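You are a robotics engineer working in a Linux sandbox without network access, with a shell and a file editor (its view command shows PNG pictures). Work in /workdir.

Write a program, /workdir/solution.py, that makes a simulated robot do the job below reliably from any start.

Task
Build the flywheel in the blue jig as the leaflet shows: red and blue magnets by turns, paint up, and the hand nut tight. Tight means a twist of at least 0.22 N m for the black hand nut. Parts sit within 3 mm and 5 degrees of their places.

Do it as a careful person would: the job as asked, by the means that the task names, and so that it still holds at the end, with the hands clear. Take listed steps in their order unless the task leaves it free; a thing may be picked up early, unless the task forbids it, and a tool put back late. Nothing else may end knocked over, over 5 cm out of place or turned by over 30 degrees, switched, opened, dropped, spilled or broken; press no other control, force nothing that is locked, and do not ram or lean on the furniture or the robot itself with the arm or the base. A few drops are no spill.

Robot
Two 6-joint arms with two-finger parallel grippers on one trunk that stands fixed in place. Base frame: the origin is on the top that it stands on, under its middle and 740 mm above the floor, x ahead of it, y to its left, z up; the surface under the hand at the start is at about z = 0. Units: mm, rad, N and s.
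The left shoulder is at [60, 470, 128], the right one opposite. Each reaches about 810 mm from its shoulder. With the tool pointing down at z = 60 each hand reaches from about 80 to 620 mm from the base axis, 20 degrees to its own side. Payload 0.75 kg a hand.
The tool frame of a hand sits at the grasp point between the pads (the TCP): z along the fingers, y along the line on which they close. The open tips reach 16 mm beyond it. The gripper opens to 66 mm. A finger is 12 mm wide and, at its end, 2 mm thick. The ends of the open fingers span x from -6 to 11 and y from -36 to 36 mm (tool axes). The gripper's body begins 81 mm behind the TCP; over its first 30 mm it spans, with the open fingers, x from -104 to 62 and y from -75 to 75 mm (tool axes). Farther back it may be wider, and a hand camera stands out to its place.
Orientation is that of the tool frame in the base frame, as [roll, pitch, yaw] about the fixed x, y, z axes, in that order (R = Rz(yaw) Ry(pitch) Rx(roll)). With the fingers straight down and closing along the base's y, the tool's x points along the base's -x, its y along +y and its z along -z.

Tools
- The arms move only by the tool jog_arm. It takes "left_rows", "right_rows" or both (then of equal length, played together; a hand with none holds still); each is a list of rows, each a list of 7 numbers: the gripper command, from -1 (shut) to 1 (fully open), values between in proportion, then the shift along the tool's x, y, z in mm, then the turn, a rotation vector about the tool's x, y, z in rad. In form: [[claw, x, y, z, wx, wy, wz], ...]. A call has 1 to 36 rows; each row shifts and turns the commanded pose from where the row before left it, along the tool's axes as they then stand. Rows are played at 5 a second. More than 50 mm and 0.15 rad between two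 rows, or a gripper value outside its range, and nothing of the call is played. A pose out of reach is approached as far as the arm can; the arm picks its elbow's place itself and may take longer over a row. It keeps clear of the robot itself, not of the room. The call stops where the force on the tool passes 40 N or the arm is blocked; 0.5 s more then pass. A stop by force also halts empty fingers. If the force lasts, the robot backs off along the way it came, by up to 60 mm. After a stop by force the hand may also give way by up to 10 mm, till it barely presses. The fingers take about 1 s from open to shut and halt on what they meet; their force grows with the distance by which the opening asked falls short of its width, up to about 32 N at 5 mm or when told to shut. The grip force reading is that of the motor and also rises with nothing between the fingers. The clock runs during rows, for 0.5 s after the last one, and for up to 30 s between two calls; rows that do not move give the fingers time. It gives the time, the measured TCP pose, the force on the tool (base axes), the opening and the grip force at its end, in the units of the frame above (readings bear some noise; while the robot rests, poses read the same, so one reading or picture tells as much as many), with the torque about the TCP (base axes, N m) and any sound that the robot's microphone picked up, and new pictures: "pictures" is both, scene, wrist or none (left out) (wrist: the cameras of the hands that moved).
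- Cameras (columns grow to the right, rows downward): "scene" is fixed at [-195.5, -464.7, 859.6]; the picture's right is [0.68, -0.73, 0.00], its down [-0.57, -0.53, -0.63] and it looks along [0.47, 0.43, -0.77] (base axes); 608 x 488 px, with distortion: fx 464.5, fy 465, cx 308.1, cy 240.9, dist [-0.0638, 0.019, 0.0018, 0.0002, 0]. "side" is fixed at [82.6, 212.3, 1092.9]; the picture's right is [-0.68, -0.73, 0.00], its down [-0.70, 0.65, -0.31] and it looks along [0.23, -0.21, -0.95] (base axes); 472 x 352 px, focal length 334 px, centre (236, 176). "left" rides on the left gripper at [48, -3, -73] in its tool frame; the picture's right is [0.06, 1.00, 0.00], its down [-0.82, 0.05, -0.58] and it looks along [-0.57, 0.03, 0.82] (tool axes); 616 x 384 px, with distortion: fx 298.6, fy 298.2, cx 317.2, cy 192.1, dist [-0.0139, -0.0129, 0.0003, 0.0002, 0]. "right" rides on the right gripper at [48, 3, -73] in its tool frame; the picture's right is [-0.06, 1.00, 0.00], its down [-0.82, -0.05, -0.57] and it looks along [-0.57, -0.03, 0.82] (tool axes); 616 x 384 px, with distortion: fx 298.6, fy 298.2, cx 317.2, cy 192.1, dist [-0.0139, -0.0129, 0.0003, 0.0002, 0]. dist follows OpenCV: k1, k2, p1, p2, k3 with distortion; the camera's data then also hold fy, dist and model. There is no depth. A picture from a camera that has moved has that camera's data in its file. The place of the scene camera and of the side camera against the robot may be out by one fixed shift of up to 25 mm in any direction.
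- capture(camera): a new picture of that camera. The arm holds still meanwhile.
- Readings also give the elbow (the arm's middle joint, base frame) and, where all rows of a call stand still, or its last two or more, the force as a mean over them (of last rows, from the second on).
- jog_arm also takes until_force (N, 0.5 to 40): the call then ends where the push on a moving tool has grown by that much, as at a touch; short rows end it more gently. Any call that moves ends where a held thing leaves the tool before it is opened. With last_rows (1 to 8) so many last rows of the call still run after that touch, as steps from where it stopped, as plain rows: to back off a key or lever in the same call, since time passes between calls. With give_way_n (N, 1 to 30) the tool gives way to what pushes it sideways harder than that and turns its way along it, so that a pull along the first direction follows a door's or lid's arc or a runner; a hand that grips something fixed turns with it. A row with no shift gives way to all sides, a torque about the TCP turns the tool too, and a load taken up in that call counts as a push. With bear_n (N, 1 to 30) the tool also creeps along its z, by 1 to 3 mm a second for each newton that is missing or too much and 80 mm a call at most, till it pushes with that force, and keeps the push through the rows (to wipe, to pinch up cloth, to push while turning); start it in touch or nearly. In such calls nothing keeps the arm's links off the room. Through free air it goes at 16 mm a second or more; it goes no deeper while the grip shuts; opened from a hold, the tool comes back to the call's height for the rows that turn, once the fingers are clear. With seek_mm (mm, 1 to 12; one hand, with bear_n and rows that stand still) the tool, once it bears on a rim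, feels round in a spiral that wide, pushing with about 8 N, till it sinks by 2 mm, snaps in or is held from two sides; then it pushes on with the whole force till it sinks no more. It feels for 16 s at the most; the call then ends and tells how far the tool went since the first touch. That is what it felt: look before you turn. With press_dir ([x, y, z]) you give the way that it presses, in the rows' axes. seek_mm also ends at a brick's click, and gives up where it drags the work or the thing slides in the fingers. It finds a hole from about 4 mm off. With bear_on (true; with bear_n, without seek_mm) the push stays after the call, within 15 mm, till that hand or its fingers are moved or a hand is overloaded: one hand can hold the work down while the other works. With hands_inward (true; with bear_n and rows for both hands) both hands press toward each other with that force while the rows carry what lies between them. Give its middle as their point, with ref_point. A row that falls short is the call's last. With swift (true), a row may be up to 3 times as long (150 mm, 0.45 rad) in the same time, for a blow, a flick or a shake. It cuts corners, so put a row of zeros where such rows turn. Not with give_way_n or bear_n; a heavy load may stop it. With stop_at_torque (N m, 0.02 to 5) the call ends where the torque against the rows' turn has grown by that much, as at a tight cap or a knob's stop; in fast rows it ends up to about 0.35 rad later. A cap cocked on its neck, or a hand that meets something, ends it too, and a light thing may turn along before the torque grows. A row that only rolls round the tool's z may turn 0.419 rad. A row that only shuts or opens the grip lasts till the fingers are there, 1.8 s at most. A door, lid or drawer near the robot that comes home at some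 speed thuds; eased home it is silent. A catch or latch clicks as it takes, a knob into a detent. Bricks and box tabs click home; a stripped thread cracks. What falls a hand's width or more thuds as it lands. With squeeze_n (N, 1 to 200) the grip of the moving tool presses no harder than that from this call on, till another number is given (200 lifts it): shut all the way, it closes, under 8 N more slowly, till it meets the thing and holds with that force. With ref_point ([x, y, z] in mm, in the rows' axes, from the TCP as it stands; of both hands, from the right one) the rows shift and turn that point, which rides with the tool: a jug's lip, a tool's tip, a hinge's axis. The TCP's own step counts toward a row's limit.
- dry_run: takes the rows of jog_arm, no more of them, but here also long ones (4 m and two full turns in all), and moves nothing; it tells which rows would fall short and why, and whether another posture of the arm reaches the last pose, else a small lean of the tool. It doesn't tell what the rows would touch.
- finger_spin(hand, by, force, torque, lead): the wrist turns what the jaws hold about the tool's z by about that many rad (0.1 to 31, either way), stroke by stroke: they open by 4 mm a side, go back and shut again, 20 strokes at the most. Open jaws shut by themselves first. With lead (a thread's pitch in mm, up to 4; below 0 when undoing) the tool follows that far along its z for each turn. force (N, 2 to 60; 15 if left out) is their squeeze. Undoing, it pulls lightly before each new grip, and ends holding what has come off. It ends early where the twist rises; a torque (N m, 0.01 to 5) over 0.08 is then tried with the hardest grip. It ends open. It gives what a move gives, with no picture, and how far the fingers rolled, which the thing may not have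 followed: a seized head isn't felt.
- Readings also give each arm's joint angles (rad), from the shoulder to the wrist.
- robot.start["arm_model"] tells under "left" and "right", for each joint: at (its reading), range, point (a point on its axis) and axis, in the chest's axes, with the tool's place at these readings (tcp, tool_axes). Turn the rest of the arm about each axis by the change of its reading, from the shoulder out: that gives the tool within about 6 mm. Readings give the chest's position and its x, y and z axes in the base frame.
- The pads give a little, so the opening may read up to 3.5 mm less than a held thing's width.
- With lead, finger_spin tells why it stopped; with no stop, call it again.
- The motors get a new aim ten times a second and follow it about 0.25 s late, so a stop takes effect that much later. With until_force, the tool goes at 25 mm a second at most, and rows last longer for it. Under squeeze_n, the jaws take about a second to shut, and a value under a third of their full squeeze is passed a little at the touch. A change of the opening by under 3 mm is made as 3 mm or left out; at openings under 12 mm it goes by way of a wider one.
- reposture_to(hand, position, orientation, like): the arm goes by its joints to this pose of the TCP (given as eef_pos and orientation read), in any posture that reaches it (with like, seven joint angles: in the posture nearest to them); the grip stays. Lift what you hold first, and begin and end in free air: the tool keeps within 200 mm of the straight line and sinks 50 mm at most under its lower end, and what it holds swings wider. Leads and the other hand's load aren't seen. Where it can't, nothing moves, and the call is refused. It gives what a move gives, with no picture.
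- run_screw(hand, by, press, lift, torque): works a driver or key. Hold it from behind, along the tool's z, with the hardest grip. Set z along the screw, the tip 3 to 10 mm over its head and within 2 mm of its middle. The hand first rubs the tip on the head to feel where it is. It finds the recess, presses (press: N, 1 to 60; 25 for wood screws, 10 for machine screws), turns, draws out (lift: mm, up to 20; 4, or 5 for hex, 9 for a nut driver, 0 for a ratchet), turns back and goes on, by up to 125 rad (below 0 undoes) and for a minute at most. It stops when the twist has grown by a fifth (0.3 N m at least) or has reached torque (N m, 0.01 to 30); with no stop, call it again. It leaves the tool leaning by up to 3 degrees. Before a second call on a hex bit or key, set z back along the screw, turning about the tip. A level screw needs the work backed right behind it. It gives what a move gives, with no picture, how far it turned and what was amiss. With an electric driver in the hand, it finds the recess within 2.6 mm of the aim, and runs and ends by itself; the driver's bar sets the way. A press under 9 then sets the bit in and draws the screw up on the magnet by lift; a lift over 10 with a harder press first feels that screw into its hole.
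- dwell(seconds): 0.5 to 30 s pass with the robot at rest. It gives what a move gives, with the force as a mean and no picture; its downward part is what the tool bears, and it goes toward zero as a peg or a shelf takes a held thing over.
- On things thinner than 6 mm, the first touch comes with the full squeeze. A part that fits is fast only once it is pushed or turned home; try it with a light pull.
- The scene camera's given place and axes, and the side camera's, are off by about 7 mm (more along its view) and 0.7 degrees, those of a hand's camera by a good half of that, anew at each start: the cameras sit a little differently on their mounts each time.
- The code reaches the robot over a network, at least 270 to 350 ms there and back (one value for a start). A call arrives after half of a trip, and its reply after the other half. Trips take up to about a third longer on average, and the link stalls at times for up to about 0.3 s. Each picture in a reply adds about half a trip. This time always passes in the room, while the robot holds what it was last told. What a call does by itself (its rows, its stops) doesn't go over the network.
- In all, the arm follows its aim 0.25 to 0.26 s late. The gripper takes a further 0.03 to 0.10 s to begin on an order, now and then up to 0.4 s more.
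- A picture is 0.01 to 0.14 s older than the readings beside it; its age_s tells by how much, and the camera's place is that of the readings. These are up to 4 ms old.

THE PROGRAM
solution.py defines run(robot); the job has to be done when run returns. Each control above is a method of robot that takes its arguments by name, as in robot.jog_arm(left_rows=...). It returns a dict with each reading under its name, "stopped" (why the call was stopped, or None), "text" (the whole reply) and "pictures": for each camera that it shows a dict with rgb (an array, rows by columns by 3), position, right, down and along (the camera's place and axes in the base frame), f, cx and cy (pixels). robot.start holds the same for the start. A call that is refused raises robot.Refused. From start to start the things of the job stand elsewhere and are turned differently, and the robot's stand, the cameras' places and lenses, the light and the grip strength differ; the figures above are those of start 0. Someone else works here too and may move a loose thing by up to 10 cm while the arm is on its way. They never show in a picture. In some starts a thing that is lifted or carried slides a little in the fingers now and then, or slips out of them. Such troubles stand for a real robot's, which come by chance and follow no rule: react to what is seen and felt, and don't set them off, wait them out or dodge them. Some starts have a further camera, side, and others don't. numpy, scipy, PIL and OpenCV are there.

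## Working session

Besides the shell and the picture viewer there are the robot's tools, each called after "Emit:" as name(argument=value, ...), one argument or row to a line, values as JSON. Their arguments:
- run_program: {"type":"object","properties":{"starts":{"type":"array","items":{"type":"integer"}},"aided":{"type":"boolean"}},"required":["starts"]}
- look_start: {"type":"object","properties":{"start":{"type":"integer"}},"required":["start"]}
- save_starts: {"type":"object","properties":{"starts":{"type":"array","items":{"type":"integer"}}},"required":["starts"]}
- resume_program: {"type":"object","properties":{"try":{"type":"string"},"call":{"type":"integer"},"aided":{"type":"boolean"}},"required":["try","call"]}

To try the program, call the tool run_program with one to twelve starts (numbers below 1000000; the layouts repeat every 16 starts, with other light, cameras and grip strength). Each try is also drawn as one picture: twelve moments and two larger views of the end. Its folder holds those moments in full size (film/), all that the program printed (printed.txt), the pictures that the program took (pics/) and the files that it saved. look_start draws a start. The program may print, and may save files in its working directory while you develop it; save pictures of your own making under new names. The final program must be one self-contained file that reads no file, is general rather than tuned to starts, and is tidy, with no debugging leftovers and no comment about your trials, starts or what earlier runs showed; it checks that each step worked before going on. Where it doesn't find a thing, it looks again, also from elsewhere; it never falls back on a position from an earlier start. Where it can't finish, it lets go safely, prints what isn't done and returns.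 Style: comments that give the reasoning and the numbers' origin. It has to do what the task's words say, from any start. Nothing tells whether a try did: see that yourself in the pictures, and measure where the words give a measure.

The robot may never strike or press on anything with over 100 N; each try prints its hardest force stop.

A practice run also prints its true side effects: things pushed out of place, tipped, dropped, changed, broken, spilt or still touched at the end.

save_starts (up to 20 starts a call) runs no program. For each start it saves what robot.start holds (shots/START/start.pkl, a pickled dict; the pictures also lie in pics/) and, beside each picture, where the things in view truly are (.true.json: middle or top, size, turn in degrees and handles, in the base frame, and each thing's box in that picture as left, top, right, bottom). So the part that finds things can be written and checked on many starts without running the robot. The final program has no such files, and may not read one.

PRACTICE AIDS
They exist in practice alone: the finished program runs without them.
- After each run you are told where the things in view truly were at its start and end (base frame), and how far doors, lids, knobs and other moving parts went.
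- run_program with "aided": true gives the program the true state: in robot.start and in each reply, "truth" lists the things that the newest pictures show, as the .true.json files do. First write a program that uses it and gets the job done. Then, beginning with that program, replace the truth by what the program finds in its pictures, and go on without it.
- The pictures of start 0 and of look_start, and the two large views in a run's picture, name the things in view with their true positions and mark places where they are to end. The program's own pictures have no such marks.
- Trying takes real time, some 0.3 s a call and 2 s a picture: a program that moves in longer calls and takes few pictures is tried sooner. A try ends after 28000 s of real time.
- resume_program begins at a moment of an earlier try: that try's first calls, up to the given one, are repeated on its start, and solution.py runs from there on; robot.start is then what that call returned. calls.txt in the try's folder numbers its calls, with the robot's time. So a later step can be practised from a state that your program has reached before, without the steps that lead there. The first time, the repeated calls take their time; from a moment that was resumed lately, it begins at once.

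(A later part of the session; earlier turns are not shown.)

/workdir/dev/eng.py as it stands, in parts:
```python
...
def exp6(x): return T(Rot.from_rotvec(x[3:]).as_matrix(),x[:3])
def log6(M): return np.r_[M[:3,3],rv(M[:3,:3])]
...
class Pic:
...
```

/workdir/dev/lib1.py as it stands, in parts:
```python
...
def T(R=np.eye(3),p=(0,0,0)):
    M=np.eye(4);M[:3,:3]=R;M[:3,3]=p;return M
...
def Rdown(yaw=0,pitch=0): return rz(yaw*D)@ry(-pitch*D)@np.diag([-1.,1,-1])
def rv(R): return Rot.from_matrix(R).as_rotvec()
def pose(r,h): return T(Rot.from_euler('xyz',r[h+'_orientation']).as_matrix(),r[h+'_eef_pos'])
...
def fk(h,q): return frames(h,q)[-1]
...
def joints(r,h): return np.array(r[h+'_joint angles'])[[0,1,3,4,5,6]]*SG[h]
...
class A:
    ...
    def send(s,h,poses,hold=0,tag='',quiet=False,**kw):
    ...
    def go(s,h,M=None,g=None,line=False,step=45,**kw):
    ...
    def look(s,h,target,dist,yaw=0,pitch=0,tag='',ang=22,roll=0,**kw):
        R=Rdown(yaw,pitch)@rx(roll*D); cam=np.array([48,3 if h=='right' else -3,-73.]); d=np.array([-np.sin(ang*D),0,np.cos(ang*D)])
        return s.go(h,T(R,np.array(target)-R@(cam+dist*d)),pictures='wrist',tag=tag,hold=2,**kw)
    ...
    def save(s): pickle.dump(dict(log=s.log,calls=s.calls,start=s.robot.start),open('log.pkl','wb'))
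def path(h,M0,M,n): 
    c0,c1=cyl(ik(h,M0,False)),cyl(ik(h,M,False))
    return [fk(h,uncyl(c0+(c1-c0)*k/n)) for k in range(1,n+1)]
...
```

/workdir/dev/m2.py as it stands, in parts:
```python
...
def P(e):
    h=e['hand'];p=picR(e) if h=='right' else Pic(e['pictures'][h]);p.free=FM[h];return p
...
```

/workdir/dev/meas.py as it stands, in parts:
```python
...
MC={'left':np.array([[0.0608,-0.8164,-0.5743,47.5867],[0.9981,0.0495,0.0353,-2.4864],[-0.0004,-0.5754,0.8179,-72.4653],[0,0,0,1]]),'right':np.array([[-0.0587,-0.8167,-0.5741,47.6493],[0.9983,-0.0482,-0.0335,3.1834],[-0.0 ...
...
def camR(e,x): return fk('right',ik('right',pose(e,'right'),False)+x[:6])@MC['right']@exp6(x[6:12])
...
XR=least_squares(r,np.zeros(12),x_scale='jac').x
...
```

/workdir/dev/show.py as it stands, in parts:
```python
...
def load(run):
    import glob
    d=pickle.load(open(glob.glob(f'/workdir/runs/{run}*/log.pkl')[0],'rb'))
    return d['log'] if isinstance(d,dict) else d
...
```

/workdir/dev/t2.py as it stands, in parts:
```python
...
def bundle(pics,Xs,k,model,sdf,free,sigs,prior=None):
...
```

Emit:
run_program(
  starts=[0,1,3],
  aided=true,
)

```text
start 0: the program ran to its end; ended at 151 s after 133 calls; force stops 0; side effects: none; picture: runs/009_start0/film.png
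truly, at the start (base frame, mm): flywheel cup middle [128.0, 111.0, 17.0], turned -151.0 degrees; flywheel hub middle [367.0, 200.0, 12.0], turned -51.0 degrees; steel rivet middle [104.0, -267.0, 11.0], turned 154.0 degrees; steel rivet middle [246.0, -328.0, 11.0], turned 41.0 degrees; steel rivet middle [503.0, -369.0, 11.0], turned -135.0 degrees; steel rivet middle [498.0, -237.0, 11.0], turned 97.0 degrees; steel rivet middle [386.0, -385.0, 11.0], turned -64.0 degrees; steel rivet middle [217.0, -385.0, 11.0], turned 83.0 degrees; magnet cage middle [338.0, 350.0, 13.0], turned -63.0 degrees; red magnet middle [122.0, -22.0, 12.0], turned 180.0 degrees; blue magnet middle [181.0, -236.0, 12.0], turned -100.0 degrees; red magnet middle [309.0, -152.0, 17.0], turned 0.0 degrees; blue magnet middle [302.0, -251.0, 12.0], turned -17.0 degrees; red magnet middle [224.0, -99.0, 12.0], turned 100.0 degrees; blue magnet middle [351.0, -208.0, 17.0], turned 0.0 degrees; red magnet middle [393.0, -152.0, 17.0], turned 0.0 degrees
truly, at the end (base frame, mm): flywheel cup middle [128.0, 111.0, 17.0], turned -151.0 degrees; flywheel hub middle [367.0, 200.0, 12.0], turned -51.0 degrees; steel rivet middle [104.0, -267.0, 11.0], turned 154.0 degrees; steel rivet middle [246.0, -328.0, 11.0], turned 41.0 degrees; steel rivet middle [503.0, -369.0, 11.0], turned -135.0 degrees; steel rivet middle [498.0, -237.0, 11.0], turned 97.0 degrees; steel rivet middle [386.0, -385.0, 11.0], turned -64.0 degrees; magnet cage middle [338.0, 350.0, 13.0], turned -63.0 degrees; red magnet middle [122.0, -22.0, 12.0], turned 180.0 degrees; blue magnet middle [181.0, -236.0, 12.0], turned -100.0 degrees; red magnet middle [309.0, -152.0, 17.0], turned 0.0 degrees; blue magnet middle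 [302.0, -251.0, 12.0], turned -17.0 degrees; red magnet middle [224.0, -99.0, 12.0], turned 100.0 degrees; blue magnet middle [351.0, -208.0, 17.0], turned 0.0 degrees; red magnet middle [393.0, -152.0, 17.0], turned 0.0 degrees; blue magnet middle [476.0, -204.0, 12.0], turned -76.0 degrees

start 1: the program ran to its end; ended at 162 s after 133 calls; force stops 0; side effects: none; picture: runs/009_start1/film.png
truly, at the start (base frame, mm): flywheel cup middle [177.0, 27.0, 17.0], turned -49.0 degrees; flywheel hub middle [336.0, 14.0, 12.0], turned -165.0 degrees; steel rivet middle [396.0, -467.0, 11.0], turned 133.0 degrees; steel rivet middle [352.0, -245.0, 11.0], turned 82.0 degrees; steel rivet middle [385.0, -165.0, 11.0], turned 77.0 degrees; steel rivet middle [440.0, -77.0, 11.0], turned -107.0 degrees; steel rivet middle [133.0, -578.0, 11.0], turned 55.0 degrees; steel rivet middle [438.0, -431.0, 11.0], turned -40.0 degrees; magnet cage middle [289.0, 203.0, 13.0], turned 74.0 degrees; red magnet middle [68.0, -140.0, 12.0], turned -67.0 degrees; blue magnet middle [169.0, -359.0, 4.0], turned -39.0 degrees; red magnet middle [139.0, -153.0, 12.0], turned -137.0 degrees; blue magnet middle [259.0, -358.0, 17.0], turned 0.0 degrees; red magnet middle [301.0, -302.0, 17.0], turned 0.0 degrees; blue magnet middle [301.0, -358.0, 17.0], turned 0.0 degrees; red magnet middle [370.0, -307.0, 17.0], turned -178.0 degrees
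truly, at the end (base frame, mm): flywheel cup middle [177.0, 27.0, 17.0], turned -49.0 degrees; flywheel hub middle [336.0, 14.0, 12.0], turned -165.0 degrees; steel rivet middle [396.0, -467.0, 11.0], turned 133.0 degrees; steel rivet middle [352.0, -245.0, 11.0], turned 82.0 degrees; steel rivet middle [385.0, -165.0, 11.0], turned 77.0 degrees; steel rivet middle [440.0, -77.0, 11.0], turned -107.0 degrees; steel rivet middle [438.0, -431.0, 11.0], turned -40.0 degrees; magnet cage middle [289.0, 203.0, 13.0], turned 74.0 degrees; red magnet middle [68.0, -140.0, 12.0], turned -67.0 degrees; blue magnet middle [169.0, -359.0, 4.0], turned -39.0 degrees; red magnet middle [139.0, -153.0, 12.0], turned -137.0 degrees; blue magnet middle [259.0, -358.0, 17.0], turned 0.0 degrees; red magnet middle [301.0, -302.0, 17.0], turned 0.0 degrees; blue magnet middle [301.0, -358.0, 17.0], turned 0.0 degrees; red magnet middle [370.0, -307.0, 17.0], turned -178.0 degrees; blue magnet middle [343.0, -358.0, 17.0], turned 0.0 degrees

start 3: the program ran to its end; ended at 149 s after 133 calls; force stops 0; side effects: none; picture: runs/009_start3/film.png
truly, at the start (base frame, mm): flywheel cup middle [230.0, 255.0, 17.0], turned -1.0 degrees; flywheel hub middle [374.0, 116.0, 12.0], turned -39.0 degrees; steel rivet middle [189.0, -101.0, 11.0], turned 153.0 degrees; steel rivet middle [85.0, -278.0, 11.0], turned 173.0 degrees; steel rivet middle [571.0, -220.0, 11.0], turned -42.0 degrees; steel rivet middle [320.0, -384.0, 11.0], turned 49.0 degrees; steel rivet middle [71.0, -228.0, 11.0], turned -101.0 degrees; steel rivet middle [121.0, -355.0, 11.0], turned -66.0 degrees; magnet cage middle [440.0, 392.0, 13.0], turned -21.0 degrees; red magnet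 middle [142.0, -85.0, 12.0], turned 125.0 degrees; blue magnet middle [123.0, -183.0, 4.0], turned 119.0 degrees; red magnet middle [209.0, -152.0, 17.0], turned 0.0 degrees; blue magnet middle [209.0, -208.0, 17.0], turned 0.0 degrees; red magnet middle [251.0, -152.0, 17.0], turned 0.0 degrees; blue magnet middle [251.0, -208.0, 17.0], turned 0.0 degrees; red magnet middle [310.0, -115.0, 12.0], turned 128.0 degrees
truly, at the end (base frame, mm): flywheel cup middle [230.0, 255.0, 17.0], turned -1.0 degrees; flywheel hub middle [374.0, 116.0, 12.0], turned -39.0 degrees; steel rivet middle [189.0, -101.0, 11.0], turned 153.0 degrees; steel rivet middle [85.0, -278.0, 11.0], turned 173.0 degrees; steel rivet middle [571.0, -220.0, 11.0], turned -42.0 degrees; steel rivet middle [320.0, -384.0, 11.0], turned 49.0 degrees; steel rivet middle [71.0, -228.0, 11.0], turned -101.0 degrees; steel rivet middle [121.0, -355.0, 11.0], turned -66.0 degrees; magnet cage middle [440.0, 392.0, 13.0], turned -21.0 degrees; red magnet middle [142.0, -85.0, 12.0], turned 125.0 degrees; blue magnet middle [123.0, -183.0, 4.0], turned 119.0 degrees; red magnet middle [209.0, -152.0, 17.0], turned 0.0 degrees; blue magnet middle [209.0, -208.0, 17.0], turned 0.0 degrees; red magnet middle [251.0, -152.0, 17.0], turned 0.0 degrees; blue magnet middle [251.0, -208.0, 17.0], turned 0.0 degrees; red magnet middle [310.0, -115.0, 12.0], turned 128.0 degrees
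```

```bash
cd /workdir/dev; python3 - <<'E'
from lib1 import *
import glob
for f in sorted(glob.glob('/workdir/runs/009*/fr.pkl'))[:1]:
    o=pickle.load(open(f,'rb'));np.set_printoptions(precision=1,formatter={'float':'{:6.1f}'.format})
    for tag,t,qc,q,qj,F in o[:82]:
        if tag[1]=='hold': q0=qc
        print(tag[0],tag[1],(qc-q0)*1e3,'q',(q-q0)*1e3,'lag',(q-qc)*1e3)
E
```

```text
0 hold [   0.0    0.0    0.0    0.0    0.0    0.0] q [   4.0   22.9   -7.8   -6.0    3.7    3.9] lag [   4.0   22.9   -7.8   -6.0    3.7    3.9]
0 hold [   0.0    0.0    0.0    0.0    0.0    0.0] q [   3.9   22.4   -7.7   -6.0    4.1    3.8] lag [   3.9   22.4   -7.7   -6.0    4.1    3.8]
0 ramp [   2.5    9.0    7.5    6.0    6.0    6.0] q [   3.6   23.0    0.8   -3.3    4.1    3.4] lag [   1.1   14.0   -6.7   -9.3   -1.9   -2.6]
0 ramp [   5.0   18.0   15.0   12.0   12.0   12.0] q [   4.1   22.3    4.2    5.0    8.6   10.6] lag [  -0.9    4.3  -10.8   -7.0   -3.4   -1.4]
0 ramp [   7.5   27.0   22.5   18.0   18.0   18.0] q [   8.1   26.7   12.1    5.9   14.3   13.5] lag [   0.6   -0.3  -10.4  -12.1   -3.7   -4.5]
0 ramp [  10.0   36.0   30.0   24.0   24.0   24.0] q [   8.1   32.6   19.2   17.4   23.2   23.3] lag [  -1.9   -3.4  -10.8   -6.6   -0.8   -0.7]
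0 ramp [  11.0   39.6   33.0   26.4   26.4   26.4] q [   9.8   41.1   19.7   17.3   31.2   23.2] lag [  -1.2    1.5  -13.3   -9.1    4.8   -3.2]
0 ramp [  12.0   43.2   36.0   28.8   28.8   28.8] q [   9.5   42.7   23.3   24.3   34.1   23.8] lag [  -2.5   -0.5  -12.7   -4.5    5.3   -5.0]
0 ramp [  10.0   36.0   30.0   24.0   24.0   24.0] q [   9.8   42.5   24.2   19.3   33.4   23.1] lag [  -0.2    6.5   -5.8   -4.7    9.4   -0.9]
0 ramp [   7.5   27.0   22.5   18.0   18.0   18.0] q [   9.6   41.5   19.6   17.4   29.9   24.0] lag [   2.1   14.5   -2.9   -0.6   11.9    6.0]
0 ramp [   5.0   18.0   15.0   12.0   12.0   12.0] q [   6.7   42.6    8.4   11.6   24.2   13.0] lag [   1.7   24.6   -6.6   -0.4   12.2    1.0]
0 ramp [   2.5    9.0    7.5    6.0    6.0    6.0] q [   5.0   38.5    3.1    2.7   14.5   11.6] lag [   2.5   29.5   -4.4   -3.3    8.5    5.6]
0 ramp [   0.0    0.0    0.0    0.0    0.0    0.0] q [   4.3   31.2   -1.2   -8.5    7.8    3.2] lag [   4.3   31.2   -1.2   -8.5    7.8    3.2]
0 ramp [  -2.5   -9.0   -7.5   -6.0   -6.0   -6.0] q [  -2.2   23.5  -13.5   -6.0    1.9   -9.3] lag [   0.3   32.5   -6.0   -0.0    7.9   -3.3]
0 ramp [  -5.0  -18.0  -15.0  -12.0  -12.0  -12.0] q [  -2.6   17.5  -19.7  -17.5   -0.4   -9.2] lag [   2.4   35.5   -4.7   -5.5   11.6    2.8]
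0 ramp [  -7.5  -27.0  -22.5  -18.0  -18.0  -18.0] q [  -6.3    2.5  -24.4  -18.0  -11.9  -20.6] lag [   1.2   29.5   -1.9   -0.0    6.1   -2.6]
0 ramp [ -10.0  -36.0  -30.0  -24.0  -24.0  -24.0] q [  -6.8   -5.6  -28.3  -24.1  -18.3  -20.6] lag [   3.2   30.4    1.7   -0.1    5.7    3.4]
0 ramp [ -11.0  -39.6  -33.0  -26.4  -26.4  -26.4] q [  -7.8   -4.8  -41.8  -28.5  -17.9  -21.3] lag [   3.2   34.8   -8.8   -2.1    8.5    5.1]
0 ramp [ -12.0  -43.2  -36.0  -28.8  -28.8  -28.8] q [  -8.3   -9.7  -47.9  -32.2  -20.3  -28.4] lag [   3.7   33.5  -11.9   -3.4    8.5    0.4]
0 ramp [ -12.0  -43.2  -36.0  -28.8  -28.8  -28.8] q [  -8.4   -9.7  -49.6  -32.0  -19.7  -30.5] lag [   3.6   33.5  -13.6   -3.2    9.1   -1.7]
0 ramp [  -5.0  -18.0  -15.0  -12.0  -12.0  -12.0] q [  -6.6  -11.6  -20.5  -16.9  -10.7  -14.0] lag [  -1.6    6.4   -5.5   -4.9    1.3   -2.0]
0 ramp [   0.0    0.0    0.0    0.0    0.0    0.0] q [  -0.8    0.3  -11.1  -10.4    3.5   -2.8] lag [  -0.8    0.3  -11.1  -10.4    3.5   -2.8]
0 ramp [   5.0   18.0   15.0   12.0   12.0   12.0] q [   2.0   20.1   -3.8    4.0   14.7    8.5] lag [  -3.0    2.1  -18.8   -8.0    2.7   -3.5]
0 ramp [  10.0   36.0   30.0   24.0   24.0   24.0] q [   6.6   34.6   13.3   15.1   30.3   20.0] lag [  -3.4   -1.4  -16.7   -8.9    6.3   -4.0]
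0 ramp [  10.0   36.0   30.0   24.0   24.0   24.0] q [   7.2   36.4   12.0   15.2   33.7   21.6] lag [  -2.8    0.4  -18.0   -8.8    9.7   -2.4]
0 ramp [ -10.0  -36.0  -30.0  -24.0  -24.0  -24.0] q [  -8.8   -6.6  -34.8  -25.2  -11.7  -17.7] lag [   1.2   29.4   -4.8   -1.2   12.3    6.3]
0 ramp [ -10.0  -36.0  -30.0  -24.0  -24.0  -24.0] q [  -9.4   -9.3  -34.9  -24.9  -14.9  -18.2] lag [   0.6   26.7   -4.9   -0.9    9.1    5.8]
0 rand [   0.3   42.2  -27.8   28.0  -11.7   -4.8] q [  -2.5   36.1  -30.5   20.8  -10.0   -5.1] lag [  -2.8   -6.0   -2.8   -7.2    1.8   -0.3]
0 rand [   8.5   -8.5    3.9  -29.5   15.8    2.4] q [   2.1   21.4   -5.5  -27.5   13.2   -3.4] lag [  -6.5   29.9   -9.4    2.0   -2.6   -5.8]
0 rand [  -4.4   27.0  -15.4   -2.9  -22.8   -6.0] q [  -3.0   29.3  -21.7  -13.5  -10.1   -7.6] lag [   1.4    2.3   -6.4  -10.6   12.8   -1.6]
0 rand [  -7.7  -22.2   19.5  -13.7   -0.9   30.0] q [  -6.8    3.8   14.3  -17.7   -6.2   23.7] lag [   0.9   26.1   -5.2   -4.0   -5.2   -6.3]
0 rand [  12.0   21.0    3.2  -13.9  -21.2   29.3] q [  12.1   19.2    6.4  -17.6  -13.5   30.8] lag [   0.1   -1.9    3.2   -3.7    7.7    1.5]
0 rand [   0.4  -36.0    9.6   17.3    7.1   26.0] q [   7.8   -6.8    3.7    6.6    5.1   30.1] lag [   7.3   29.2   -5.9  -10.7   -2.0    4.1]
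0 rand [ -12.0    2.7   -3.2  -27.3    8.8   22.0] q [ -11.7   -0.1   -1.3  -26.7   11.2   22.8] lag [   0.2   -2.7    1.9    0.7    2.4    0.8]
0 rand [   2.4  -22.5   26.5    0.6    0.7   15.8] q [   2.6    0.1   25.4   -6.8    0.4   18.5] lag [   0.2   22.6   -1.1   -7.4   -0.2    2.7]
0 rand [  -9.2   29.9   14.3   17.9  -19.2   18.9] q [ -10.3   28.1   17.7   14.3  -17.7   15.3] lag [  -1.2   -1.8    3.4   -3.6    1.5   -3.5]
0 rand [  -8.0  -39.2   27.7   22.5   23.5   -1.8] q [ -11.2   -4.8   13.9   14.8   28.3    4.2] lag [  -3.2   34.3  -13.8   -7.8    4.8    5.9]
0 rand [  -5.9  -46.1   11.4   13.7   20.9  -13.6] q [  -7.4  -20.7   18.2    8.0   19.8  -10.0] lag [  -1.5   25.5    6.8   -5.8   -1.2    3.6]
0 rand [  -7.4   13.0   23.8   28.9  -21.8   -1.1] q [  -7.0    3.3   26.6   20.4  -21.1   -8.8] lag [   0.4   -9.8    2.8   -8.6    0.7   -7.7]
0 rand [  10.3   -7.2    7.0  -29.7   10.8   26.2] q [   7.1    4.5   20.6  -25.9    5.8   18.7] lag [  -3.2   11.7   13.6    3.8   -5.1   -7.4]
0 rand [   8.5   36.1   12.5  -15.9   16.8  -18.0] q [   9.0   35.9   10.8  -21.3   17.5  -14.7] lag [   0.5   -0.2   -1.7   -5.4    0.8    3.3]
1 hold [   0.0    0.0    0.0    0.0    0.0    0.0] q [  -1.8   -6.5   -3.5    1.4   -1.3  -10.2] lag [  -1.8   -6.5   -3.5    1.4   -1.3  -10.2]
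1 hold [   0.0    0.0    0.0    0.0    0.0    0.0] q [  -0.4   -6.5   -2.3   -0.8   -2.0   -7.8] lag [  -0.4   -6.5   -2.3   -0.8   -2.0   -7.8]
1 ramp [   2.5    9.0    7.5    6.0    6.0    6.0] q [  -0.3    5.6    1.3    5.5   -0.3   -2.7] lag [  -2.8   -3.4   -6.2   -0.5   -6.3   -8.7]
1 ramp [   5.0   18.0   15.0   12.0   12.0   12.0] q [   2.7    9.9   11.6   11.3   -0.8    4.4] lag [  -2.3   -8.1   -3.4   -0.7  -12.8   -7.6]
1 ramp [   7.5   27.0   22.5   18.0   18.0   18.0] q [   8.1   20.3   17.2   15.4    9.3   14.8] lag [   0.6   -6.7   -5.3   -2.6   -8.7   -3.2]
1 ramp [  10.0   36.0   30.0   24.0   24.0   24.0] q [   9.9   31.8   24.5   24.4   15.2   20.1] lag [  -0.1   -4.2   -5.5    0.4   -8.8   -3.9]
1 ramp [  11.0   39.6   33.0   26.4   26.4   26.4] q [  11.8   34.8   29.8   25.0   18.2   23.7] lag [   0.8   -4.8   -3.2   -1.4   -8.2   -2.7]
1 ramp [  12.0   43.2   36.0   28.8   28.8   28.8] q [  13.0   38.6   29.6   32.0   23.2   25.3] lag [   1.0   -4.6   -6.4    3.2   -5.6   -3.5]
1 ramp [  10.0   36.0   30.0   24.0   24.0   24.0] q [  13.2   37.5   30.7   26.8   24.7   29.4] lag [   3.2    1.5    0.7    2.8    0.7    5.4]
1 ramp [   7.5   27.0   22.5   18.0   18.0   18.0] q [   9.3   34.1   28.9   24.5   19.9   18.6] lag [   1.8    7.1    6.4    6.5    1.9    0.6]
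1 ramp [   5.0   18.0   15.0   12.0   12.0   12.0] q [   6.5   29.0   20.4   14.5   13.1   11.8] lag [   1.5   11.0    5.4    2.5    1.1   -0.2]
1 ramp [   2.5    9.0    7.5    6.0    6.0    6.0] q [   0.9   19.7   11.7   12.8    9.7   -0.1] lag [  -1.6   10.7    4.2    6.8    3.7   -6.1]
1 ramp [   0.0    0.0    0.0    0.0    0.0    0.0] q [   1.3   12.3    6.2    1.9   -0.7   -0.4] lag [   1.3   12.3    6.2    1.9   -0.7   -0.4]
1 ramp [  -2.5   -9.0   -7.5   -6.0   -6.0   -6.0] q [  -7.2   -0.1   -0.3    2.9   -6.0  -15.3] lag [  -4.7    8.9    7.2    8.9   -0.0   -9.3]
1 ramp [  -5.0  -18.0  -15.0  -12.0  -12.0  -12.0] q [  -4.5  -11.5   -6.0   -8.2  -11.1  -12.3] lag [   0.5    6.5    9.0    3.8    0.9   -0.3]
1 ramp [  -7.5  -27.0  -22.5  -18.0  -18.0  -18.0] q [  -6.0  -19.3  -14.4  -16.5  -16.9  -16.1] lag [   1.5    7.7    8.1    1.5    1.1    1.9]
1 ramp [ -10.0  -36.0  -30.0  -24.0  -24.0  -24.0] q [ -15.0  -29.7  -22.3  -15.7  -18.2  -34.4] lag [  -5.0    6.3    7.7    8.3    5.8  -10.4]
1 ramp [ -11.0  -39.6  -33.0  -26.4  -26.4  -26.4] q [ -14.0  -28.5  -28.5  -17.5  -20.0  -33.6] lag [  -3.0   11.1    4.5    8.9    6.4   -7.2]
1 ramp [ -12.0  -43.2  -36.0  -28.8  -28.8  -28.8] q [ -13.7  -35.2  -28.8  -21.7  -24.5  -31.4] lag [  -1.7    8.0    7.2    7.1    4.3   -2.6]
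1 ramp [ -12.0  -43.2  -36.0  -28.8  -28.8  -28.8] q [ -13.9  -35.3  -29.8  -21.9  -24.5  -31.5] lag [  -1.9    7.9    6.2    6.9    4.3   -2.7]
1 ramp [  -5.0  -18.0  -15.0  -12.0  -12.0  -12.0] q [  -7.8  -30.0  -20.8  -10.4  -15.5  -16.5] lag [  -2.8  -12.0   -5.8    1.6   -3.5   -4.5]
1 ramp [   0.0    0.0    0.0    0.0    0.0    0.0] q [  -3.6   -7.2   -7.9    0.5   -3.1   -9.5] lag [  -3.6   -7.2   -7.9    0.5   -3.1   -9.5]
1 ramp [   5.0   18.0   15.0   12.0   12.0   12.0] q [   2.2    7.1    9.7   13.1    5.6    8.1] lag [  -2.8  -10.9   -5.3    1.1   -6.4   -3.9]
1 ramp [  10.0   36.0   30.0   24.0   24.0   24.0] q [   7.5   26.4   20.2   22.9   22.2   15.6] lag [  -2.5   -9.6   -9.8   -1.1   -1.8   -8.4]
1 ramp [  10.0   36.0   30.0   24.0   24.0   24.0] q [   7.4   27.1   20.4   23.5   23.2   15.2] lag [  -2.6   -8.9   -9.6   -0.5   -0.8   -8.8]
1 ramp [ -10.0  -36.0  -30.0  -24.0  -24.0  -24.0] q [  -6.3  -27.3  -25.2  -21.2  -16.6  -19.3] lag [   3.7    8.7    4.8    2.8    7.4    4.7]
1 ramp [ -10.0  -36.0  -30.0  -24.0  -24.0  -24.0] q [  -6.2  -29.8  -27.0  -23.1  -19.1  -18.4] lag [   3.8    6.2    3.0    0.9    4.9    5.6]
1 rand [   8.6  -40.9   25.4  -20.9   -7.8  -11.4] q [   7.4  -36.1   17.3  -21.2  -11.2  -15.4] lag [  -1.2    4.8   -8.1   -0.3   -3.4   -4.0]
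1 rand [   5.0  -30.1   -8.1  -30.8  -14.8   -4.9] q [   7.2  -36.1   -3.4  -24.4   -9.3   -8.5] lag [   2.2   -6.0    4.7    6.4    5.5   -3.5]
1 rand [ -10.2   12.5   -9.3   14.1    9.6   -4.3] q [ -11.5    2.2   -4.3   13.7    0.6   -9.7] lag [  -1.2  -10.2    5.0   -0.4   -9.0   -5.4]
1 rand [   9.6   12.4   24.2   -9.9    2.7  -19.0] q [   7.0    4.7   18.0   -6.0    1.8  -17.7] lag [  -2.6   -7.6   -6.2    3.9   -0.9    1.2]
1 rand [  12.9  -24.0  -19.0  -26.6  -15.1   16.4] q [   8.6  -19.4   -9.8  -22.1   -8.6    7.1] lag [  -4.3    4.7    9.2    4.5    6.5   -9.4]
1 rand [   5.1  -34.8   -9.7   -4.9   10.3   -2.8] q [   2.6  -30.2  -10.7   -4.8    4.2   -8.8] lag [  -2.5    4.6   -1.0    0.1   -6.1   -6.1]
1 rand [   2.2   31.8   17.7   -8.4   -3.2   -8.3] q [   1.9   18.5   13.3   -9.9   -1.1   -6.7] lag [  -0.3  -13.3   -4.4   -1.5    2.1    1.6]
1 rand [ -10.1  -27.8  -16.9  -11.6  -11.7    4.8] q [ -12.4  -19.0   -8.4   -8.7  -10.5   -8.0] lag [  -2.3    8.7    8.5    2.9    1.2  -12.8]
1 rand [  12.3   25.7   22.7   16.2    6.1   26.1] q [   1.2   13.8   16.6   17.9   -1.0    9.6] lag [ -11.0  -11.9   -6.1    1.7   -7.0  -16.5]
1 rand [   4.9    0.0  -33.0   -0.7  -17.9  -22.9] q [   4.3    6.9  -27.3    5.9   -9.3  -26.0] lag [  -0.6    6.9    5.7    6.6    8.6   -3.1]
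1 rand [   0.2   26.7  -16.0   16.8    1.6  -21.9] q [   2.7   12.9  -19.5   15.9   -3.6  -22.6] lag [   2.5  -13.8   -3.5   -0.9   -5.2   -0.7]
1 rand [  12.1   -9.2  -16.0   21.7  -23.4   14.6] q [   9.5   -5.4  -19.5   22.8  -14.6    7.5] lag [  -2.6    3.8   -3.6    1.1    8.9   -7.1]
1 rand [  -8.1  -10.1  -20.9   21.3   -6.9   29.6] q [  -2.2   -8.8  -19.5   21.2   -6.2   28.6] lag [   5.9    1.3    1.4   -0.1    0.7   -1.1]
1 rand [   3.3   18.1    1.7  -11.9   -6.5   27.5] q [   1.3    4.7   -1.7   -1.8   -8.4   23.4] lag [  -1.9  -13.4   -3.4   10.1   -1.9   -4.1]
```

```bash
cd /workdir/dev; python3 - <<'E'
from lib1 import *
import glob
from scipy.optimize import least_squares
np.set_printoptions(precision=1,formatter={'float':'{:6.1f}'.format})
for f in sorted(glob.glob('/workdir/runs/009*/fr.pkl')):
    o=pickle.load(open(f,'rb'))
    for pi in range(3):
        S=[x for x in o if x[0][0]==pi];QC=np.array([x[2] for x in S])*1e3;Q=np.array([x[3] for x in S])*1e3;QJ=np.array([x[4] for x in S])*1e3
        def r(x): return (np.clip(Q[:-1],QC[1:]+x[:6]-x[6:],QC[1:]+x[:6]+x[6:])-Q[1:]).ravel()
        s=least_squares(r,np.r_[(Q-QC).mean(0),np.full(6,3.)]);R=-s.fun.reshape(-1,6)
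        print(f[14:24],pi,'mid',s.x[:6],'half',s.x[6:],'rms',R.std(0),'joint-read',(QJ-Q).std(0))
        J=np.array([(lambda A,B:np.r_[A[:3,:3].T@(B[:3,3]-A[:3,3]),rv(A[:3,:3].T@B[:3,:3])*1e3])(fk('right',Q[0]/1e3),fk('right',(Q[0]+d)/1e3)) for d in R])
        print('   cart rms',J.std(0),'autocorr',np.array([np.corrcoef(J[1:,k],J[:-1,k])[0,1] for k in range(6)]))
        if 'start0' in f and pi==0:
            print(np.corrcoef(R.T))
            for a,b in zip(J,S[1:]): print(a,b[1],b[5])
E
head -20 /workdir/runs/009_start0/calls.txt | cut -c1-300
```

```text
009_start0 0 mid [   0.1   14.8   -6.0   -5.0    4.1   -0.2] half [   2.2   16.2    4.9    3.0    3.9    3.3] rms [   1.7    2.7    5.0    2.5    3.8    2.6] joint-read [   0.5    0.8    1.3    0.8    1.4    0.7]
   cart rms [   0.7    0.8    1.3    2.5    3.7    2.6] autocorr [   0.1    0.3    0.0   -0.2   -0.3    0.1]
[[   1.0    0.0    0.0   -0.5   -0.1    0.4]
 [   0.0    1.0   -0.6   -0.1    0.5   -0.1]
 [   0.0   -0.6    1.0    0.2   -0.7   -0.1]
 [  -0.5   -0.1    0.2    1.0   -0.1   -0.2]
 [  -0.1    0.5   -0.7   -0.1    1.0    0.3]
 [   0.4   -0.1   -0.1   -0.2    0.3    1.0]]
[   0.1    0.8   -0.2    0.0   -0.0   -0.8] 10.4 [7.2, 12.7, 2.3]
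[   0.5   -0.4    1.6    1.2    2.8   -0.2] 11.4 [5.7, 10.6, 1.9]
[  -0.7    0.4   -0.3   -0.9   -4.2    1.6] 12.4 [2.5, 2.0, 1.8]
[  -0.7    0.5    0.7    4.3   -2.2   -3.9] 13.5 [-1.4, -2.1, 1.1]
[  -0.2    0.3   -1.0   -1.2   -2.8    2.8] 14.5 [-0.5, 0.4, 3.4]
[   0.4    0.3    0.8    1.1    5.2   -1.1] 15.5 [-2.6, -4.3, 1.0]
[   0.2    0.5   -0.1   -3.5    1.9   -1.0] 16.5 [-0.7, -2.1, 1.4]
[   0.5   -0.4    0.2    2.7    2.2   -1.1] 17.5 [-6.1, -11.0, -1.7]
[   0.4    0.2   -1.0   -1.4    1.2    3.1] 18.5 [-3.4, -5.8, -1.6]
[  -0.3   -0.0   -1.1   -1.6   -0.2   -1.2] 19.6 [1.8, 3.3, -1.8]
[  -0.6   -0.2   -1.8    1.3   -4.2    2.3] 20.6 [4.8, 10.2, -1.3]
[  -0.0   -0.3    0.1    6.5    0.1   -2.0] 21.8 [3.3, 5.1, -3.7]
[  -1.0   -0.6   -0.7   -2.4   -3.6   -4.2] 22.9 [6.7, 9.8, -2.5]
[  -0.0   -0.7    1.2    3.4    4.6   -0.1] 23.9 [2.6, 4.4, -3.2]
[  -0.5   -0.2   -1.0   -1.9   -4.2   -4.4] 25.1 [3.1, 5.5, -3.2]
[   0.1    0.8    0.6   -1.9   -0.1   -0.4] 26.1 [3.6, 4.6, -2.8]
[  -1.5    0.4   -0.3    0.1   -3.3    1.2] 27.1 [1.3, 2.7, -4.5]
[  -1.2    0.4   -0.5    1.5   -3.0   -4.1] 28.2 [7.8, 13.5, 1.8]
[  -0.4    0.7    0.5   -0.2    1.0   -3.4] 29.2 [8.0, 13.9, 2.2]
[   1.4    0.9    0.7   -3.2    4.6    1.1] 30.6 [-0.3, -1.2, -0.9]
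[   0.6    0.2    0.8    2.4    4.9   -0.7] 31.7 [-1.7, -3.4, 0.0]
[  -1.2   -0.5   -0.5    0.1   -1.8    0.9] 32.7 [-0.9, -0.2, 3.4]
[   0.0   -0.9   -1.7    0.9    0.3    0.8] 33.7 [0.1, -0.8, 2.2]
[  -0.8   -0.5   -1.2    0.9   -1.8    1.8] 34.7 [-0.6, -1.0, 3.5]
[   0.1   -0.5   -1.9   -0.8   -1.0    4.5] 36.0 [0.6, 1.8, -3.9]
[   0.2   -0.1   -1.4   -1.1   -1.7    3.4] 37.1 [0.5, 0.2, -4.9]
[   1.3   -0.2   -1.1   -0.8    1.3    3.9] 38.3 [1.1, 1.7, 3.6]
[  -0.2   -1.5   -0.1   -4.0   -2.3    2.2] 39.3 [10.5, 15.8, 0.8]
[  -0.1   -1.0    0.4    2.6    3.4   -3.4] 40.3 [-4.6, -7.3, -0.2]
[   0.2   -1.1   -0.8    2.0   -4.6   -1.4] 41.3 [10.3, 16.2, 0.0]
[   0.8    1.2    1.0   -0.1    3.6    2.7] 42.3 [-6.6, -11.4, -1.3]
[  -1.0    2.0   -1.8    2.9   -6.7   -4.1] 43.4 [9.0, 16.1, 0.1]
[   1.1   -0.5    0.2   -2.8    3.8   -0.0] 44.4 [-8.6, -13.1, -3.7]
[   0.4    1.3    3.0   -0.5    1.8   -2.7] 45.4 [8.8, 15.7, 1.7]
[  -0.3   -1.0    1.2   -4.4   -2.3    0.5] 46.4 [-8.0, -11.3, -1.4]
[   0.1   -0.5    0.6   -0.3    4.1    3.9] 47.5 [8.2, 12.6, -0.2]
[   0.0   -0.5   -0.5    3.9   -6.0   -0.2] 48.6 [6.7, 11.0, -0.3]
[   0.4    0.1   -1.8    0.8   -7.2   -4.6] 49.6 [0.5, 1.4, 4.1]
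[   2.1    0.7    5.0   -6.1   10.4   -2.6] 50.6 [-2.6, -3.3, -4.4]
[  -0.1    1.5    0.4   -2.5    1.1   -1.6] 51.7 [-7.6, -11.8, -2.5]
009_start0 1 mid [  -1.1   -0.9    0.3    2.8   -1.1   -4.3] half [   1.8    8.5    6.2    2.7    4.9    3.0] rms [   2.5    2.7    1.7    2.2    2.9    4.0] joint-read [   0.9    0.8    0.6    1.0    1.0    1.4]
   cart rms [   0.5    0.6    0.7    2.6    1.9    1.9] autocorr [   0.3    0.3    0.6    0.0   -0.3    0.1]
009_start0 2 mid [   1.5   10.0   -2.6   -3.3    3.4    0.5] half [   2.2   15.0    4.5    2.7    5.8    2.4] rms [   1.7    1.9    3.1    1.9    2.6    2.6] joint-read [   0.7    0.9    1.0    0.7    1.0    0.9]
   cart rms [   0.8    0.8    0.8    3.3    1.9    2.4] autocorr [   0.2    0.3   -0.2   -0.0    0.1   -0.1]
009_start1 0 mid [  -0.3   18.9  -10.7   -4.5    9.1   -0.4] half [   3.3   16.2    5.2    2.8    4.6    2.9] rms [   1.0    2.0    3.1    2.0    2.7    2.1] joint-read [   0.6    0.8    1.3    1.0    1.2    0.8]
   cart rms [   0.7    0.5    0.8    2.0    3.7    2.1] autocorr [   0.1    0.0   -0.2    0.1    0.0   -0.3]
009_start1 1 mid [   0.1    2.9   -3.0   -0.3    3.0    0.1] half [   3.7    8.9    6.6    2.8    5.2    2.8] rms [   1.9    2.1    1.6    2.2    2.4    2.9] joint-read [   0.6    0.8    0.7    0.9    0.7    1.0]
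   cart rms [   0.4    0.5    0.5    2.7    2.1    2.5] autocorr [   0.2   -0.0    0.2   -0.2    0.1   -0.0]
009_start1 2 mid [  -0.4   13.0   -3.9   -2.3    5.8   -1.2] half [   3.5   14.8    6.0    2.9    5.6    2.7] rms [   0.9    1.8    2.9    1.7    3.1    1.8] joint-read [   0.6    0.7    1.1    0.8    0.9    0.8]
   cart rms [   0.4    0.6    0.6    3.0    1.6    1.6] autocorr [  -0.1   -0.1   -0.1   -0.2   -0.3   -0.0]
009_start3 0 mid [   0.6   13.0   -9.8   -2.7    6.6    1.0] half [   2.4   15.9    5.1    3.1    5.7    2.7] rms [   1.6    3.0    5.2    1.9    3.8    2.8] joint-read [   0.6    1.0    1.7    0.8    1.6    1.0]
   cart rms [   0.8    0.8    1.3    2.0    4.5    2.3] autocorr [   0.2    0.4    0.1   -0.3    0.1   -0.0]
009_start3 1 mid [   1.1   -0.9   -0.6    6.5   -1.5   -3.1] half [   2.5    8.9    7.2    3.0    4.8    1.7] rms [   2.8    2.2    1.7    2.1    2.2    4.0] joint-read [   0.9    0.9    0.7    1.0    0.8    1.2]
   cart rms [   0.6    0.5    0.6    2.8    1.9    2.4] autocorr [   0.6    0.4    0.1   -0.1   -0.3   -0.3]
009_start3 2 mid [  -0.0    6.9   -3.7    0.0    4.0   -0.7] half [   2.1   14.6    5.2    3.2    3.8    1.5] rms [   1.8    2.4    3.1    2.1    3.0    2.5] joint-read [   0.6    0.7    0.9    0.9    1.0    1.0]
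   cart rms [   0.8    0.6    0.9    3.4    2.0    2.4] autocorr [   0.4    0.2   -0.2   -0.1   -0.3    0.0]
1 2.7 s jog_arm
2 3.8 s jog_arm
3 6.2 s jog_arm
4 7.4 s jog_arm
5 8.4 s jog_arm
6 10.4 s jog_arm
7 11.4 s jog_arm
8 12.4 s jog_arm
9 13.5 s jog_arm
10 14.5 s jog_arm
11 15.5 s jog_arm
12 16.5 s jog_arm
13 17.5 s jog_arm
14 18.5 s jog_arm
15 19.6 s jog_arm
16 20.6 s jog_arm
17 21.8 s jog_arm
18 22.9 s jog_arm
19 23.9 s jog_arm
20 25.1 s jog_arm
```

```bash
cd /workdir; cat > solution.py <<'E'
import sys; sys.path.insert(0,'/workdir/dev')
from lib1 import *
def run(robot):
    sys.stdout=open('out.txt','w',buffering=1);a=A(robot);h='right'
    a.go('left',T(Rdown(),[250,400,200]))
    a.look(h,[330,0,36],170,60,0,'jig');M=a.cmd[h].copy()
    def to(d,tag,n=1,hold=0): a.send(h,path(h,a.cmd[h],M@T(p=d),n),hold=hold,tag=tag,pictures='wrist')
    for i in range(2): to([0,0,0],'zero')
    for i in range(5): to([0,.02*(i+1),0],'tiny')
    for i in range(6): to([0,.5*(i+1),0],'half')
    for i in range(6): to([0,3+2*(i+1),0],'two')
    for i in range(6): to([0,15,3*(i+1)],'down',n=3,hold=2)
    for i in range(4): to([3*(i+1),15,18],'in',n=3,hold=2)
    a.save()
E
```

```text
(no output)
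```

Emit:
run_program(
  starts=[0],
  aided=true,
)

```text
start 0: the program ran to its end; ended at 48 s after 31 calls; force stops 0; side effects: none; picture: runs/010_start0/film.png
truly, at the start (base frame, mm): flywheel cup middle [128.0, 111.0, 17.0], turned -151.0 degrees; flywheel hub middle [367.0, 200.0, 12.0], turned -51.0 degrees; steel rivet middle [104.0, -267.0, 11.0], turned 154.0 degrees; steel rivet middle [246.0, -328.0, 11.0], turned 41.0 degrees; steel rivet middle [503.0, -369.0, 11.0], turned -135.0 degrees; steel rivet middle [498.0, -237.0, 11.0], turned 97.0 degrees; steel rivet middle [386.0, -385.0, 11.0], turned -64.0 degrees; steel rivet middle [217.0, -385.0, 11.0], turned 83.0 degrees; magnet cage middle [338.0, 350.0, 13.0], turned -63.0 degrees; red magnet middle [122.0, -22.0, 12.0], turned 180.0 degrees; blue magnet middle [181.0, -236.0, 12.0], turned -100.0 degrees; red magnet middle [309.0, -152.0, 17.0], turned 0.0 degrees; blue magnet middle [302.0, -251.0, 12.0], turned -17.0 degrees; red magnet middle [224.0, -99.0, 12.0], turned 100.0 degrees; blue magnet middle [351.0, -208.0, 17.0], turned 0.0 degrees; red magnet middle [393.0, -152.0, 17.0], turned 0.0 degrees
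truly, at the end (base frame, mm): flywheel cup middle [128.0, 111.0, 17.0], turned -151.0 degrees; flywheel hub middle [367.0, 200.0, 12.0], turned -51.0 degrees; steel rivet middle [104.0, -267.0, 11.0], turned 154.0 degrees; steel rivet middle [503.0, -369.0, 11.0], turned -135.0 degrees; steel rivet middle [498.0, -237.0, 11.0], turned 97.0 degrees; steel rivet middle [386.0, -385.0, 11.0], turned -64.0 degrees; magnet cage middle [338.0, 350.0, 13.0], turned -63.0 degrees; red magnet middle [122.0, -22.0, 12.0], turned 180.0 degrees; blue magnet middle [181.0, -236.0, 12.0], turned -100.0 degrees; red magnet middle [309.0, -152.0, 17.0], turned 0.0 degrees; blue magnet middle [302.0, -251.0, 12.0], turned -17.0 degrees; red magnet middle [224.0, -99.0, 12.0], turned 100.0 degrees; blue magnet middle [351.0, -208.0, 17.0], turned 0.0 degrees; red magnet middle [393.0, -152.0, 17.0], turned 0.0 degrees; blue magnet middle [476.0, -204.0, 12.0], turned -76.0 degrees; magnet liner middle [542.0, 367.0, 8.0], turned 155.0 degrees
```

```bash
cd /workdir/dev; cat > m4.py <<'E'
from m2 import *
from meas import camR,XR,MC
L=load('010')
k=dict(hp=79.7,zp=20,rd=59,zd=36,Rh=27,rh=3.9)
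pics=[P(e) for e in L];J=T(p=[330,0,0]);Xs=[inv(p.T)@J for p in pics]
t2.bundle(pics,Xs,k,t2.model,t2.sdf,[],[3,2,2,1.5,1,1,.7,.7,.7])
np.set_printoptions(formatter={'float':'{:6.2f}'.format})
Mc=MC['right']@exp6(XR[6:]);V=[J@inv(X)@inv(Mc) for X in Xs];R=[camR(e,XR)@inv(Mc) for e in L]
RJ=[fk('right',joints(e,'right')+XR[:6]) for e in L];RC=[Pic(e['pictures']['right']).T@inv(MC['right']) for e in L]
f=lambda A,B:log6(inv(A@T(p=[0,0,80]))@B@T(p=[0,0,80]))*[1,1,1,1e3,1e3,1e3]
for i,e in enumerate(L): print('%5s'%e['tag'],'cmd',f(L[0]['cmd'],e['cmd'])[:3],'vis',f(V[0],V[i]),'read-vis',f(V[i],R[i]),'joint-vis',f(V[i],RJ[i])[:3],'camread',f(pose(e,'right'),RC[i])[:3])
E
python3 m4.py
```

```text
{} rms [0.17 0.17 0.17 0.17 0.17 0.17 0.17 0.17 0.17 0.17 0.18 0.17 0.17 0.17 0.18 0.18 0.18 0.17 0.17 0.17 0.17 0.18 0.19 0.2  0.21 0.22 0.22 0.25 0.24 0.22]
  jig cmd [  0.00  -0.00   0.00] vis [ -0.00  -0.00   0.00   0.00   0.00   0.00] read-vis [ -0.64  -0.21  -0.00  -5.16   2.11  -0.31] joint-vis [ -0.92   0.23   0.17] camread [ -0.55   0.10   0.02]
 zero cmd [  0.00  -0.00   0.00] vis [ -0.16  -0.07   0.01   0.11  -0.37   0.22] read-vis [ -0.70  -0.17  -0.01  -5.30   1.49  -0.54] joint-vis [ -0.76   0.30   0.16] camread [ -0.51   0.08   0.00]
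 zero cmd [  0.00  -0.00   0.00] vis [ -0.31  -0.12   0.04   0.14  -0.67   0.22] read-vis [ -0.73  -0.23  -0.03  -5.33   1.81  -0.49] joint-vis [ -0.59  -0.70   0.22] camread [ -0.51   0.15   0.09]
 tiny cmd [ -0.00   0.02   0.00] vis [ -0.44  -0.18   0.07   0.35  -0.95   0.29] read-vis [ -0.75  -0.29  -0.07  -4.54   2.04  -0.53] joint-vis [ -0.76  -1.22  -0.10] camread [ -0.45   0.17   0.08]
 tiny cmd [ -0.00   0.04  -0.00] vis [ -0.57  -0.23   0.13   0.31  -1.12   0.32] read-vis [ -0.67  -0.31  -0.03  -4.49   2.22  -0.57] joint-vis [ -0.63  -1.17  -0.16] camread [ -0.57   0.20  -0.03]
 tiny cmd [ -0.00   0.06  -0.00] vis [ -0.68  -0.28   0.19   0.63  -1.36   0.29] read-vis [ -0.71  -0.75  -0.04  -4.80   2.54  -0.49] joint-vis [ -0.35  -1.04   0.84] camread [ -0.48   0.59   0.06]
 tiny cmd [ -0.00   0.08  -0.00] vis [ -0.77  -0.32   0.24   0.63  -1.48   0.42] read-vis [ -0.62  -0.70   0.01  -4.81   2.66  -0.65] joint-vis [ -0.26  -0.99   0.79] camread [ -0.84   0.56  -0.14]
 tiny cmd [ -0.00   0.10   0.00] vis [ -0.84  -0.36   0.31   0.75  -1.69   0.74] read-vis [ -0.68  -0.69  -0.05  -4.93   2.88  -0.93] joint-vis [ -0.18  -0.95   0.71] camread [ -0.76   0.49  -0.05]
 half cmd [ -0.00   0.50   0.00] vis [ -1.34  -0.46  -0.27   0.23  -2.98   0.90] read-vis [ -0.76  -0.82   0.02  -3.47   2.14   0.06] joint-vis [ -0.85  -0.94   0.10] camread [ -0.65   0.69  -0.12]
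 half cmd [ -0.00   1.00  -0.00] vis [ -1.43  -0.49  -0.28   0.22  -2.95   0.94] read-vis [ -0.67  -0.80  -0.07  -3.45   2.10   0.05] joint-vis [ -0.76  -0.91   0.11] camread [ -0.79   0.63  -0.02]
 half cmd [ -0.00   1.50   0.00] vis [ -1.23  -0.50  -0.23   0.64  -2.40   1.03] read-vis [ -0.78  -0.82  -0.02  -3.88   1.56  -0.09] joint-vis [ -0.40  -0.90   0.06] camread [ -0.62   0.71  -0.08]
 half cmd [ -0.00   2.00  -0.00] vis [ -1.29  -0.50  -0.31   0.67  -2.16   0.96] read-vis [ -0.56  -0.84  -0.03  -3.84   3.33   0.10] joint-vis [ -0.74  -0.86   0.60] camread [ -0.90   0.67  -0.08]
 half cmd [ -0.00   2.50   0.00] vis [ -1.36  -0.01  -0.52   0.57  -2.20   0.01] read-vis [ -0.62  -0.45  -0.11  -3.81   1.23   1.00] joint-vis [ -0.70  -0.30   0.71] camread [ -0.55   0.46   0.02]
 half cmd [ -0.00   3.00  -0.00] vis [ -1.30   0.13  -0.34   0.54  -2.13  -0.18] read-vis [ -0.47  -0.49  -0.09  -3.72   3.15   1.22] joint-vis [ -0.76  -0.43   0.53] camread [ -0.72   0.36  -0.07]
  two cmd [ -0.00   5.00   0.00] vis [ -1.24   1.70  -0.38   1.04  -2.09  -0.44] read-vis [ -0.60  -0.52   0.01  -4.24   2.87   1.45] joint-vis [ -0.86   0.10   0.38] camread [ -0.79   0.22  -0.26]
  two cmd [ -0.00   7.00  -0.00] vis [ -1.20   3.51  -0.48   1.05  -2.39   0.15] read-vis [ -0.65  -0.49   0.05  -4.27   2.89   0.84] joint-vis [ -0.92  -0.13   0.34] camread [ -0.84   0.31  -0.16]
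  two cmd [ -0.00   9.00   0.00] vis [ -1.18   5.79  -0.66   1.41  -2.45   0.22] read-vis [ -0.85  -0.38   0.01  -4.67   2.59   0.84] joint-vis [ -0.98  -0.30   0.33] camread [ -0.44   0.29  -0.25]
  two cmd [ -0.00  11.00   0.00] vis [ -1.14   8.20  -0.83   1.44  -3.09   0.48] read-vis [ -0.74  -0.27  -0.25  -4.72   2.84   0.60] joint-vis [ -1.04  -0.07   0.26] camread [ -0.61   0.05   0.04]
  two cmd [ -0.00  13.00  -0.00] vis [ -1.12  10.27  -0.93   1.93  -3.40  -0.06] read-vis [ -0.78  -0.50  -0.21  -5.24   2.87   1.14] joint-vis [ -1.07  -0.56   0.22] camread [ -0.80   0.19  -0.16]
  two cmd [ -0.00  15.00   0.00] vis [ -1.05  12.10  -1.00   1.82  -3.61  -0.33] read-vis [ -0.95  -0.41  -0.11  -5.16   2.78  -0.60] joint-vis [ -1.14  -0.27   0.10] camread [ -0.69   0.33  -0.36]
 down cmd [  0.00  15.00   3.00] vis [ -1.40  13.12  -0.64   2.07  -4.72   0.40] read-vis [ -1.13  -0.57   0.16  -5.48   1.77   0.51] joint-vis [ -0.76  -0.18   0.25] camread [ -0.50   0.29  -0.42]
 down cmd [  0.00  15.00   6.00] vis [ -1.96  13.42   1.91   2.22  -6.95  -0.60] read-vis [ -1.01  -0.51  -0.31  -5.72   1.96   0.95] joint-vis [ -0.97  -0.25  -0.21] camread [ -0.59   0.02   0.01]
 down cmd [ -0.00  15.00   9.00] vis [ -1.13  13.70   5.65   2.28  -4.18  -1.84] read-vis [ -0.81  -0.43  -0.37  -5.72   3.13   1.24] joint-vis [ -1.23  -0.17   0.15] camread [ -0.75   0.30   0.22]
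 down cmd [ -0.00  15.00  12.00] vis [ -0.44  14.09  10.26   2.38  -2.92  -3.55] read-vis [ -1.10  -0.31  -0.11  -5.94   0.77  -0.48] joint-vis [ -0.48  -0.19   0.31] camread [ -0.42   0.14  -0.01]
 down cmd [ -0.00  15.00  15.00] vis [ -0.99  14.27  11.63   2.23  -5.00  -3.49] read-vis [ -1.21  -0.37  -0.27  -5.84   1.85  -0.70] joint-vis [ -0.67  -0.21   0.14] camread [ -0.31   0.30   0.07]
 down cmd [ -0.00  15.00  18.00] vis [ -0.23  14.57  15.67   2.40  -2.96  -4.98] read-vis [ -1.11  -0.29  -0.13  -6.08   0.75  -0.43] joint-vis [ -0.52  -0.15   0.26] camread [ -0.52   0.26   0.07]
   in cmd [  3.00  15.00  18.00] vis [  2.37  14.77  19.97   2.63   4.19  -5.44] read-vis [ -0.81  -0.24  -0.26  -5.16   2.50   0.81] joint-vis [ -1.05  -0.09  -0.18] camread [ -0.80   0.04  -0.08]
   in cmd [  6.00  15.00  18.00] vis [  7.06  15.06  26.62   3.43  18.38  -7.18] read-vis [ -1.13  -0.21  -0.24  -5.76   1.25   0.61] joint-vis [ -1.02   0.03  -0.07] camread [ -0.43   0.47  -0.27]
   in cmd [  9.00  15.00  18.00] vis [ 10.38  14.99  28.22   3.49  21.19  -8.61] read-vis [ -1.07  -0.15  -0.05  -5.82   1.37  -1.09] joint-vis [ -0.18   0.15   0.92] camread [ -0.70   0.25  -0.22]
   in cmd [ 12.00  15.00  18.00] vis [ 13.44  14.95  28.03   2.84  19.01  -8.68] read-vis [ -1.14  -0.27  -0.26  -5.38   1.55   0.20] joint-vis [ -0.61   0.05   0.48] camread [ -0.52   0.54  -0.12]
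```

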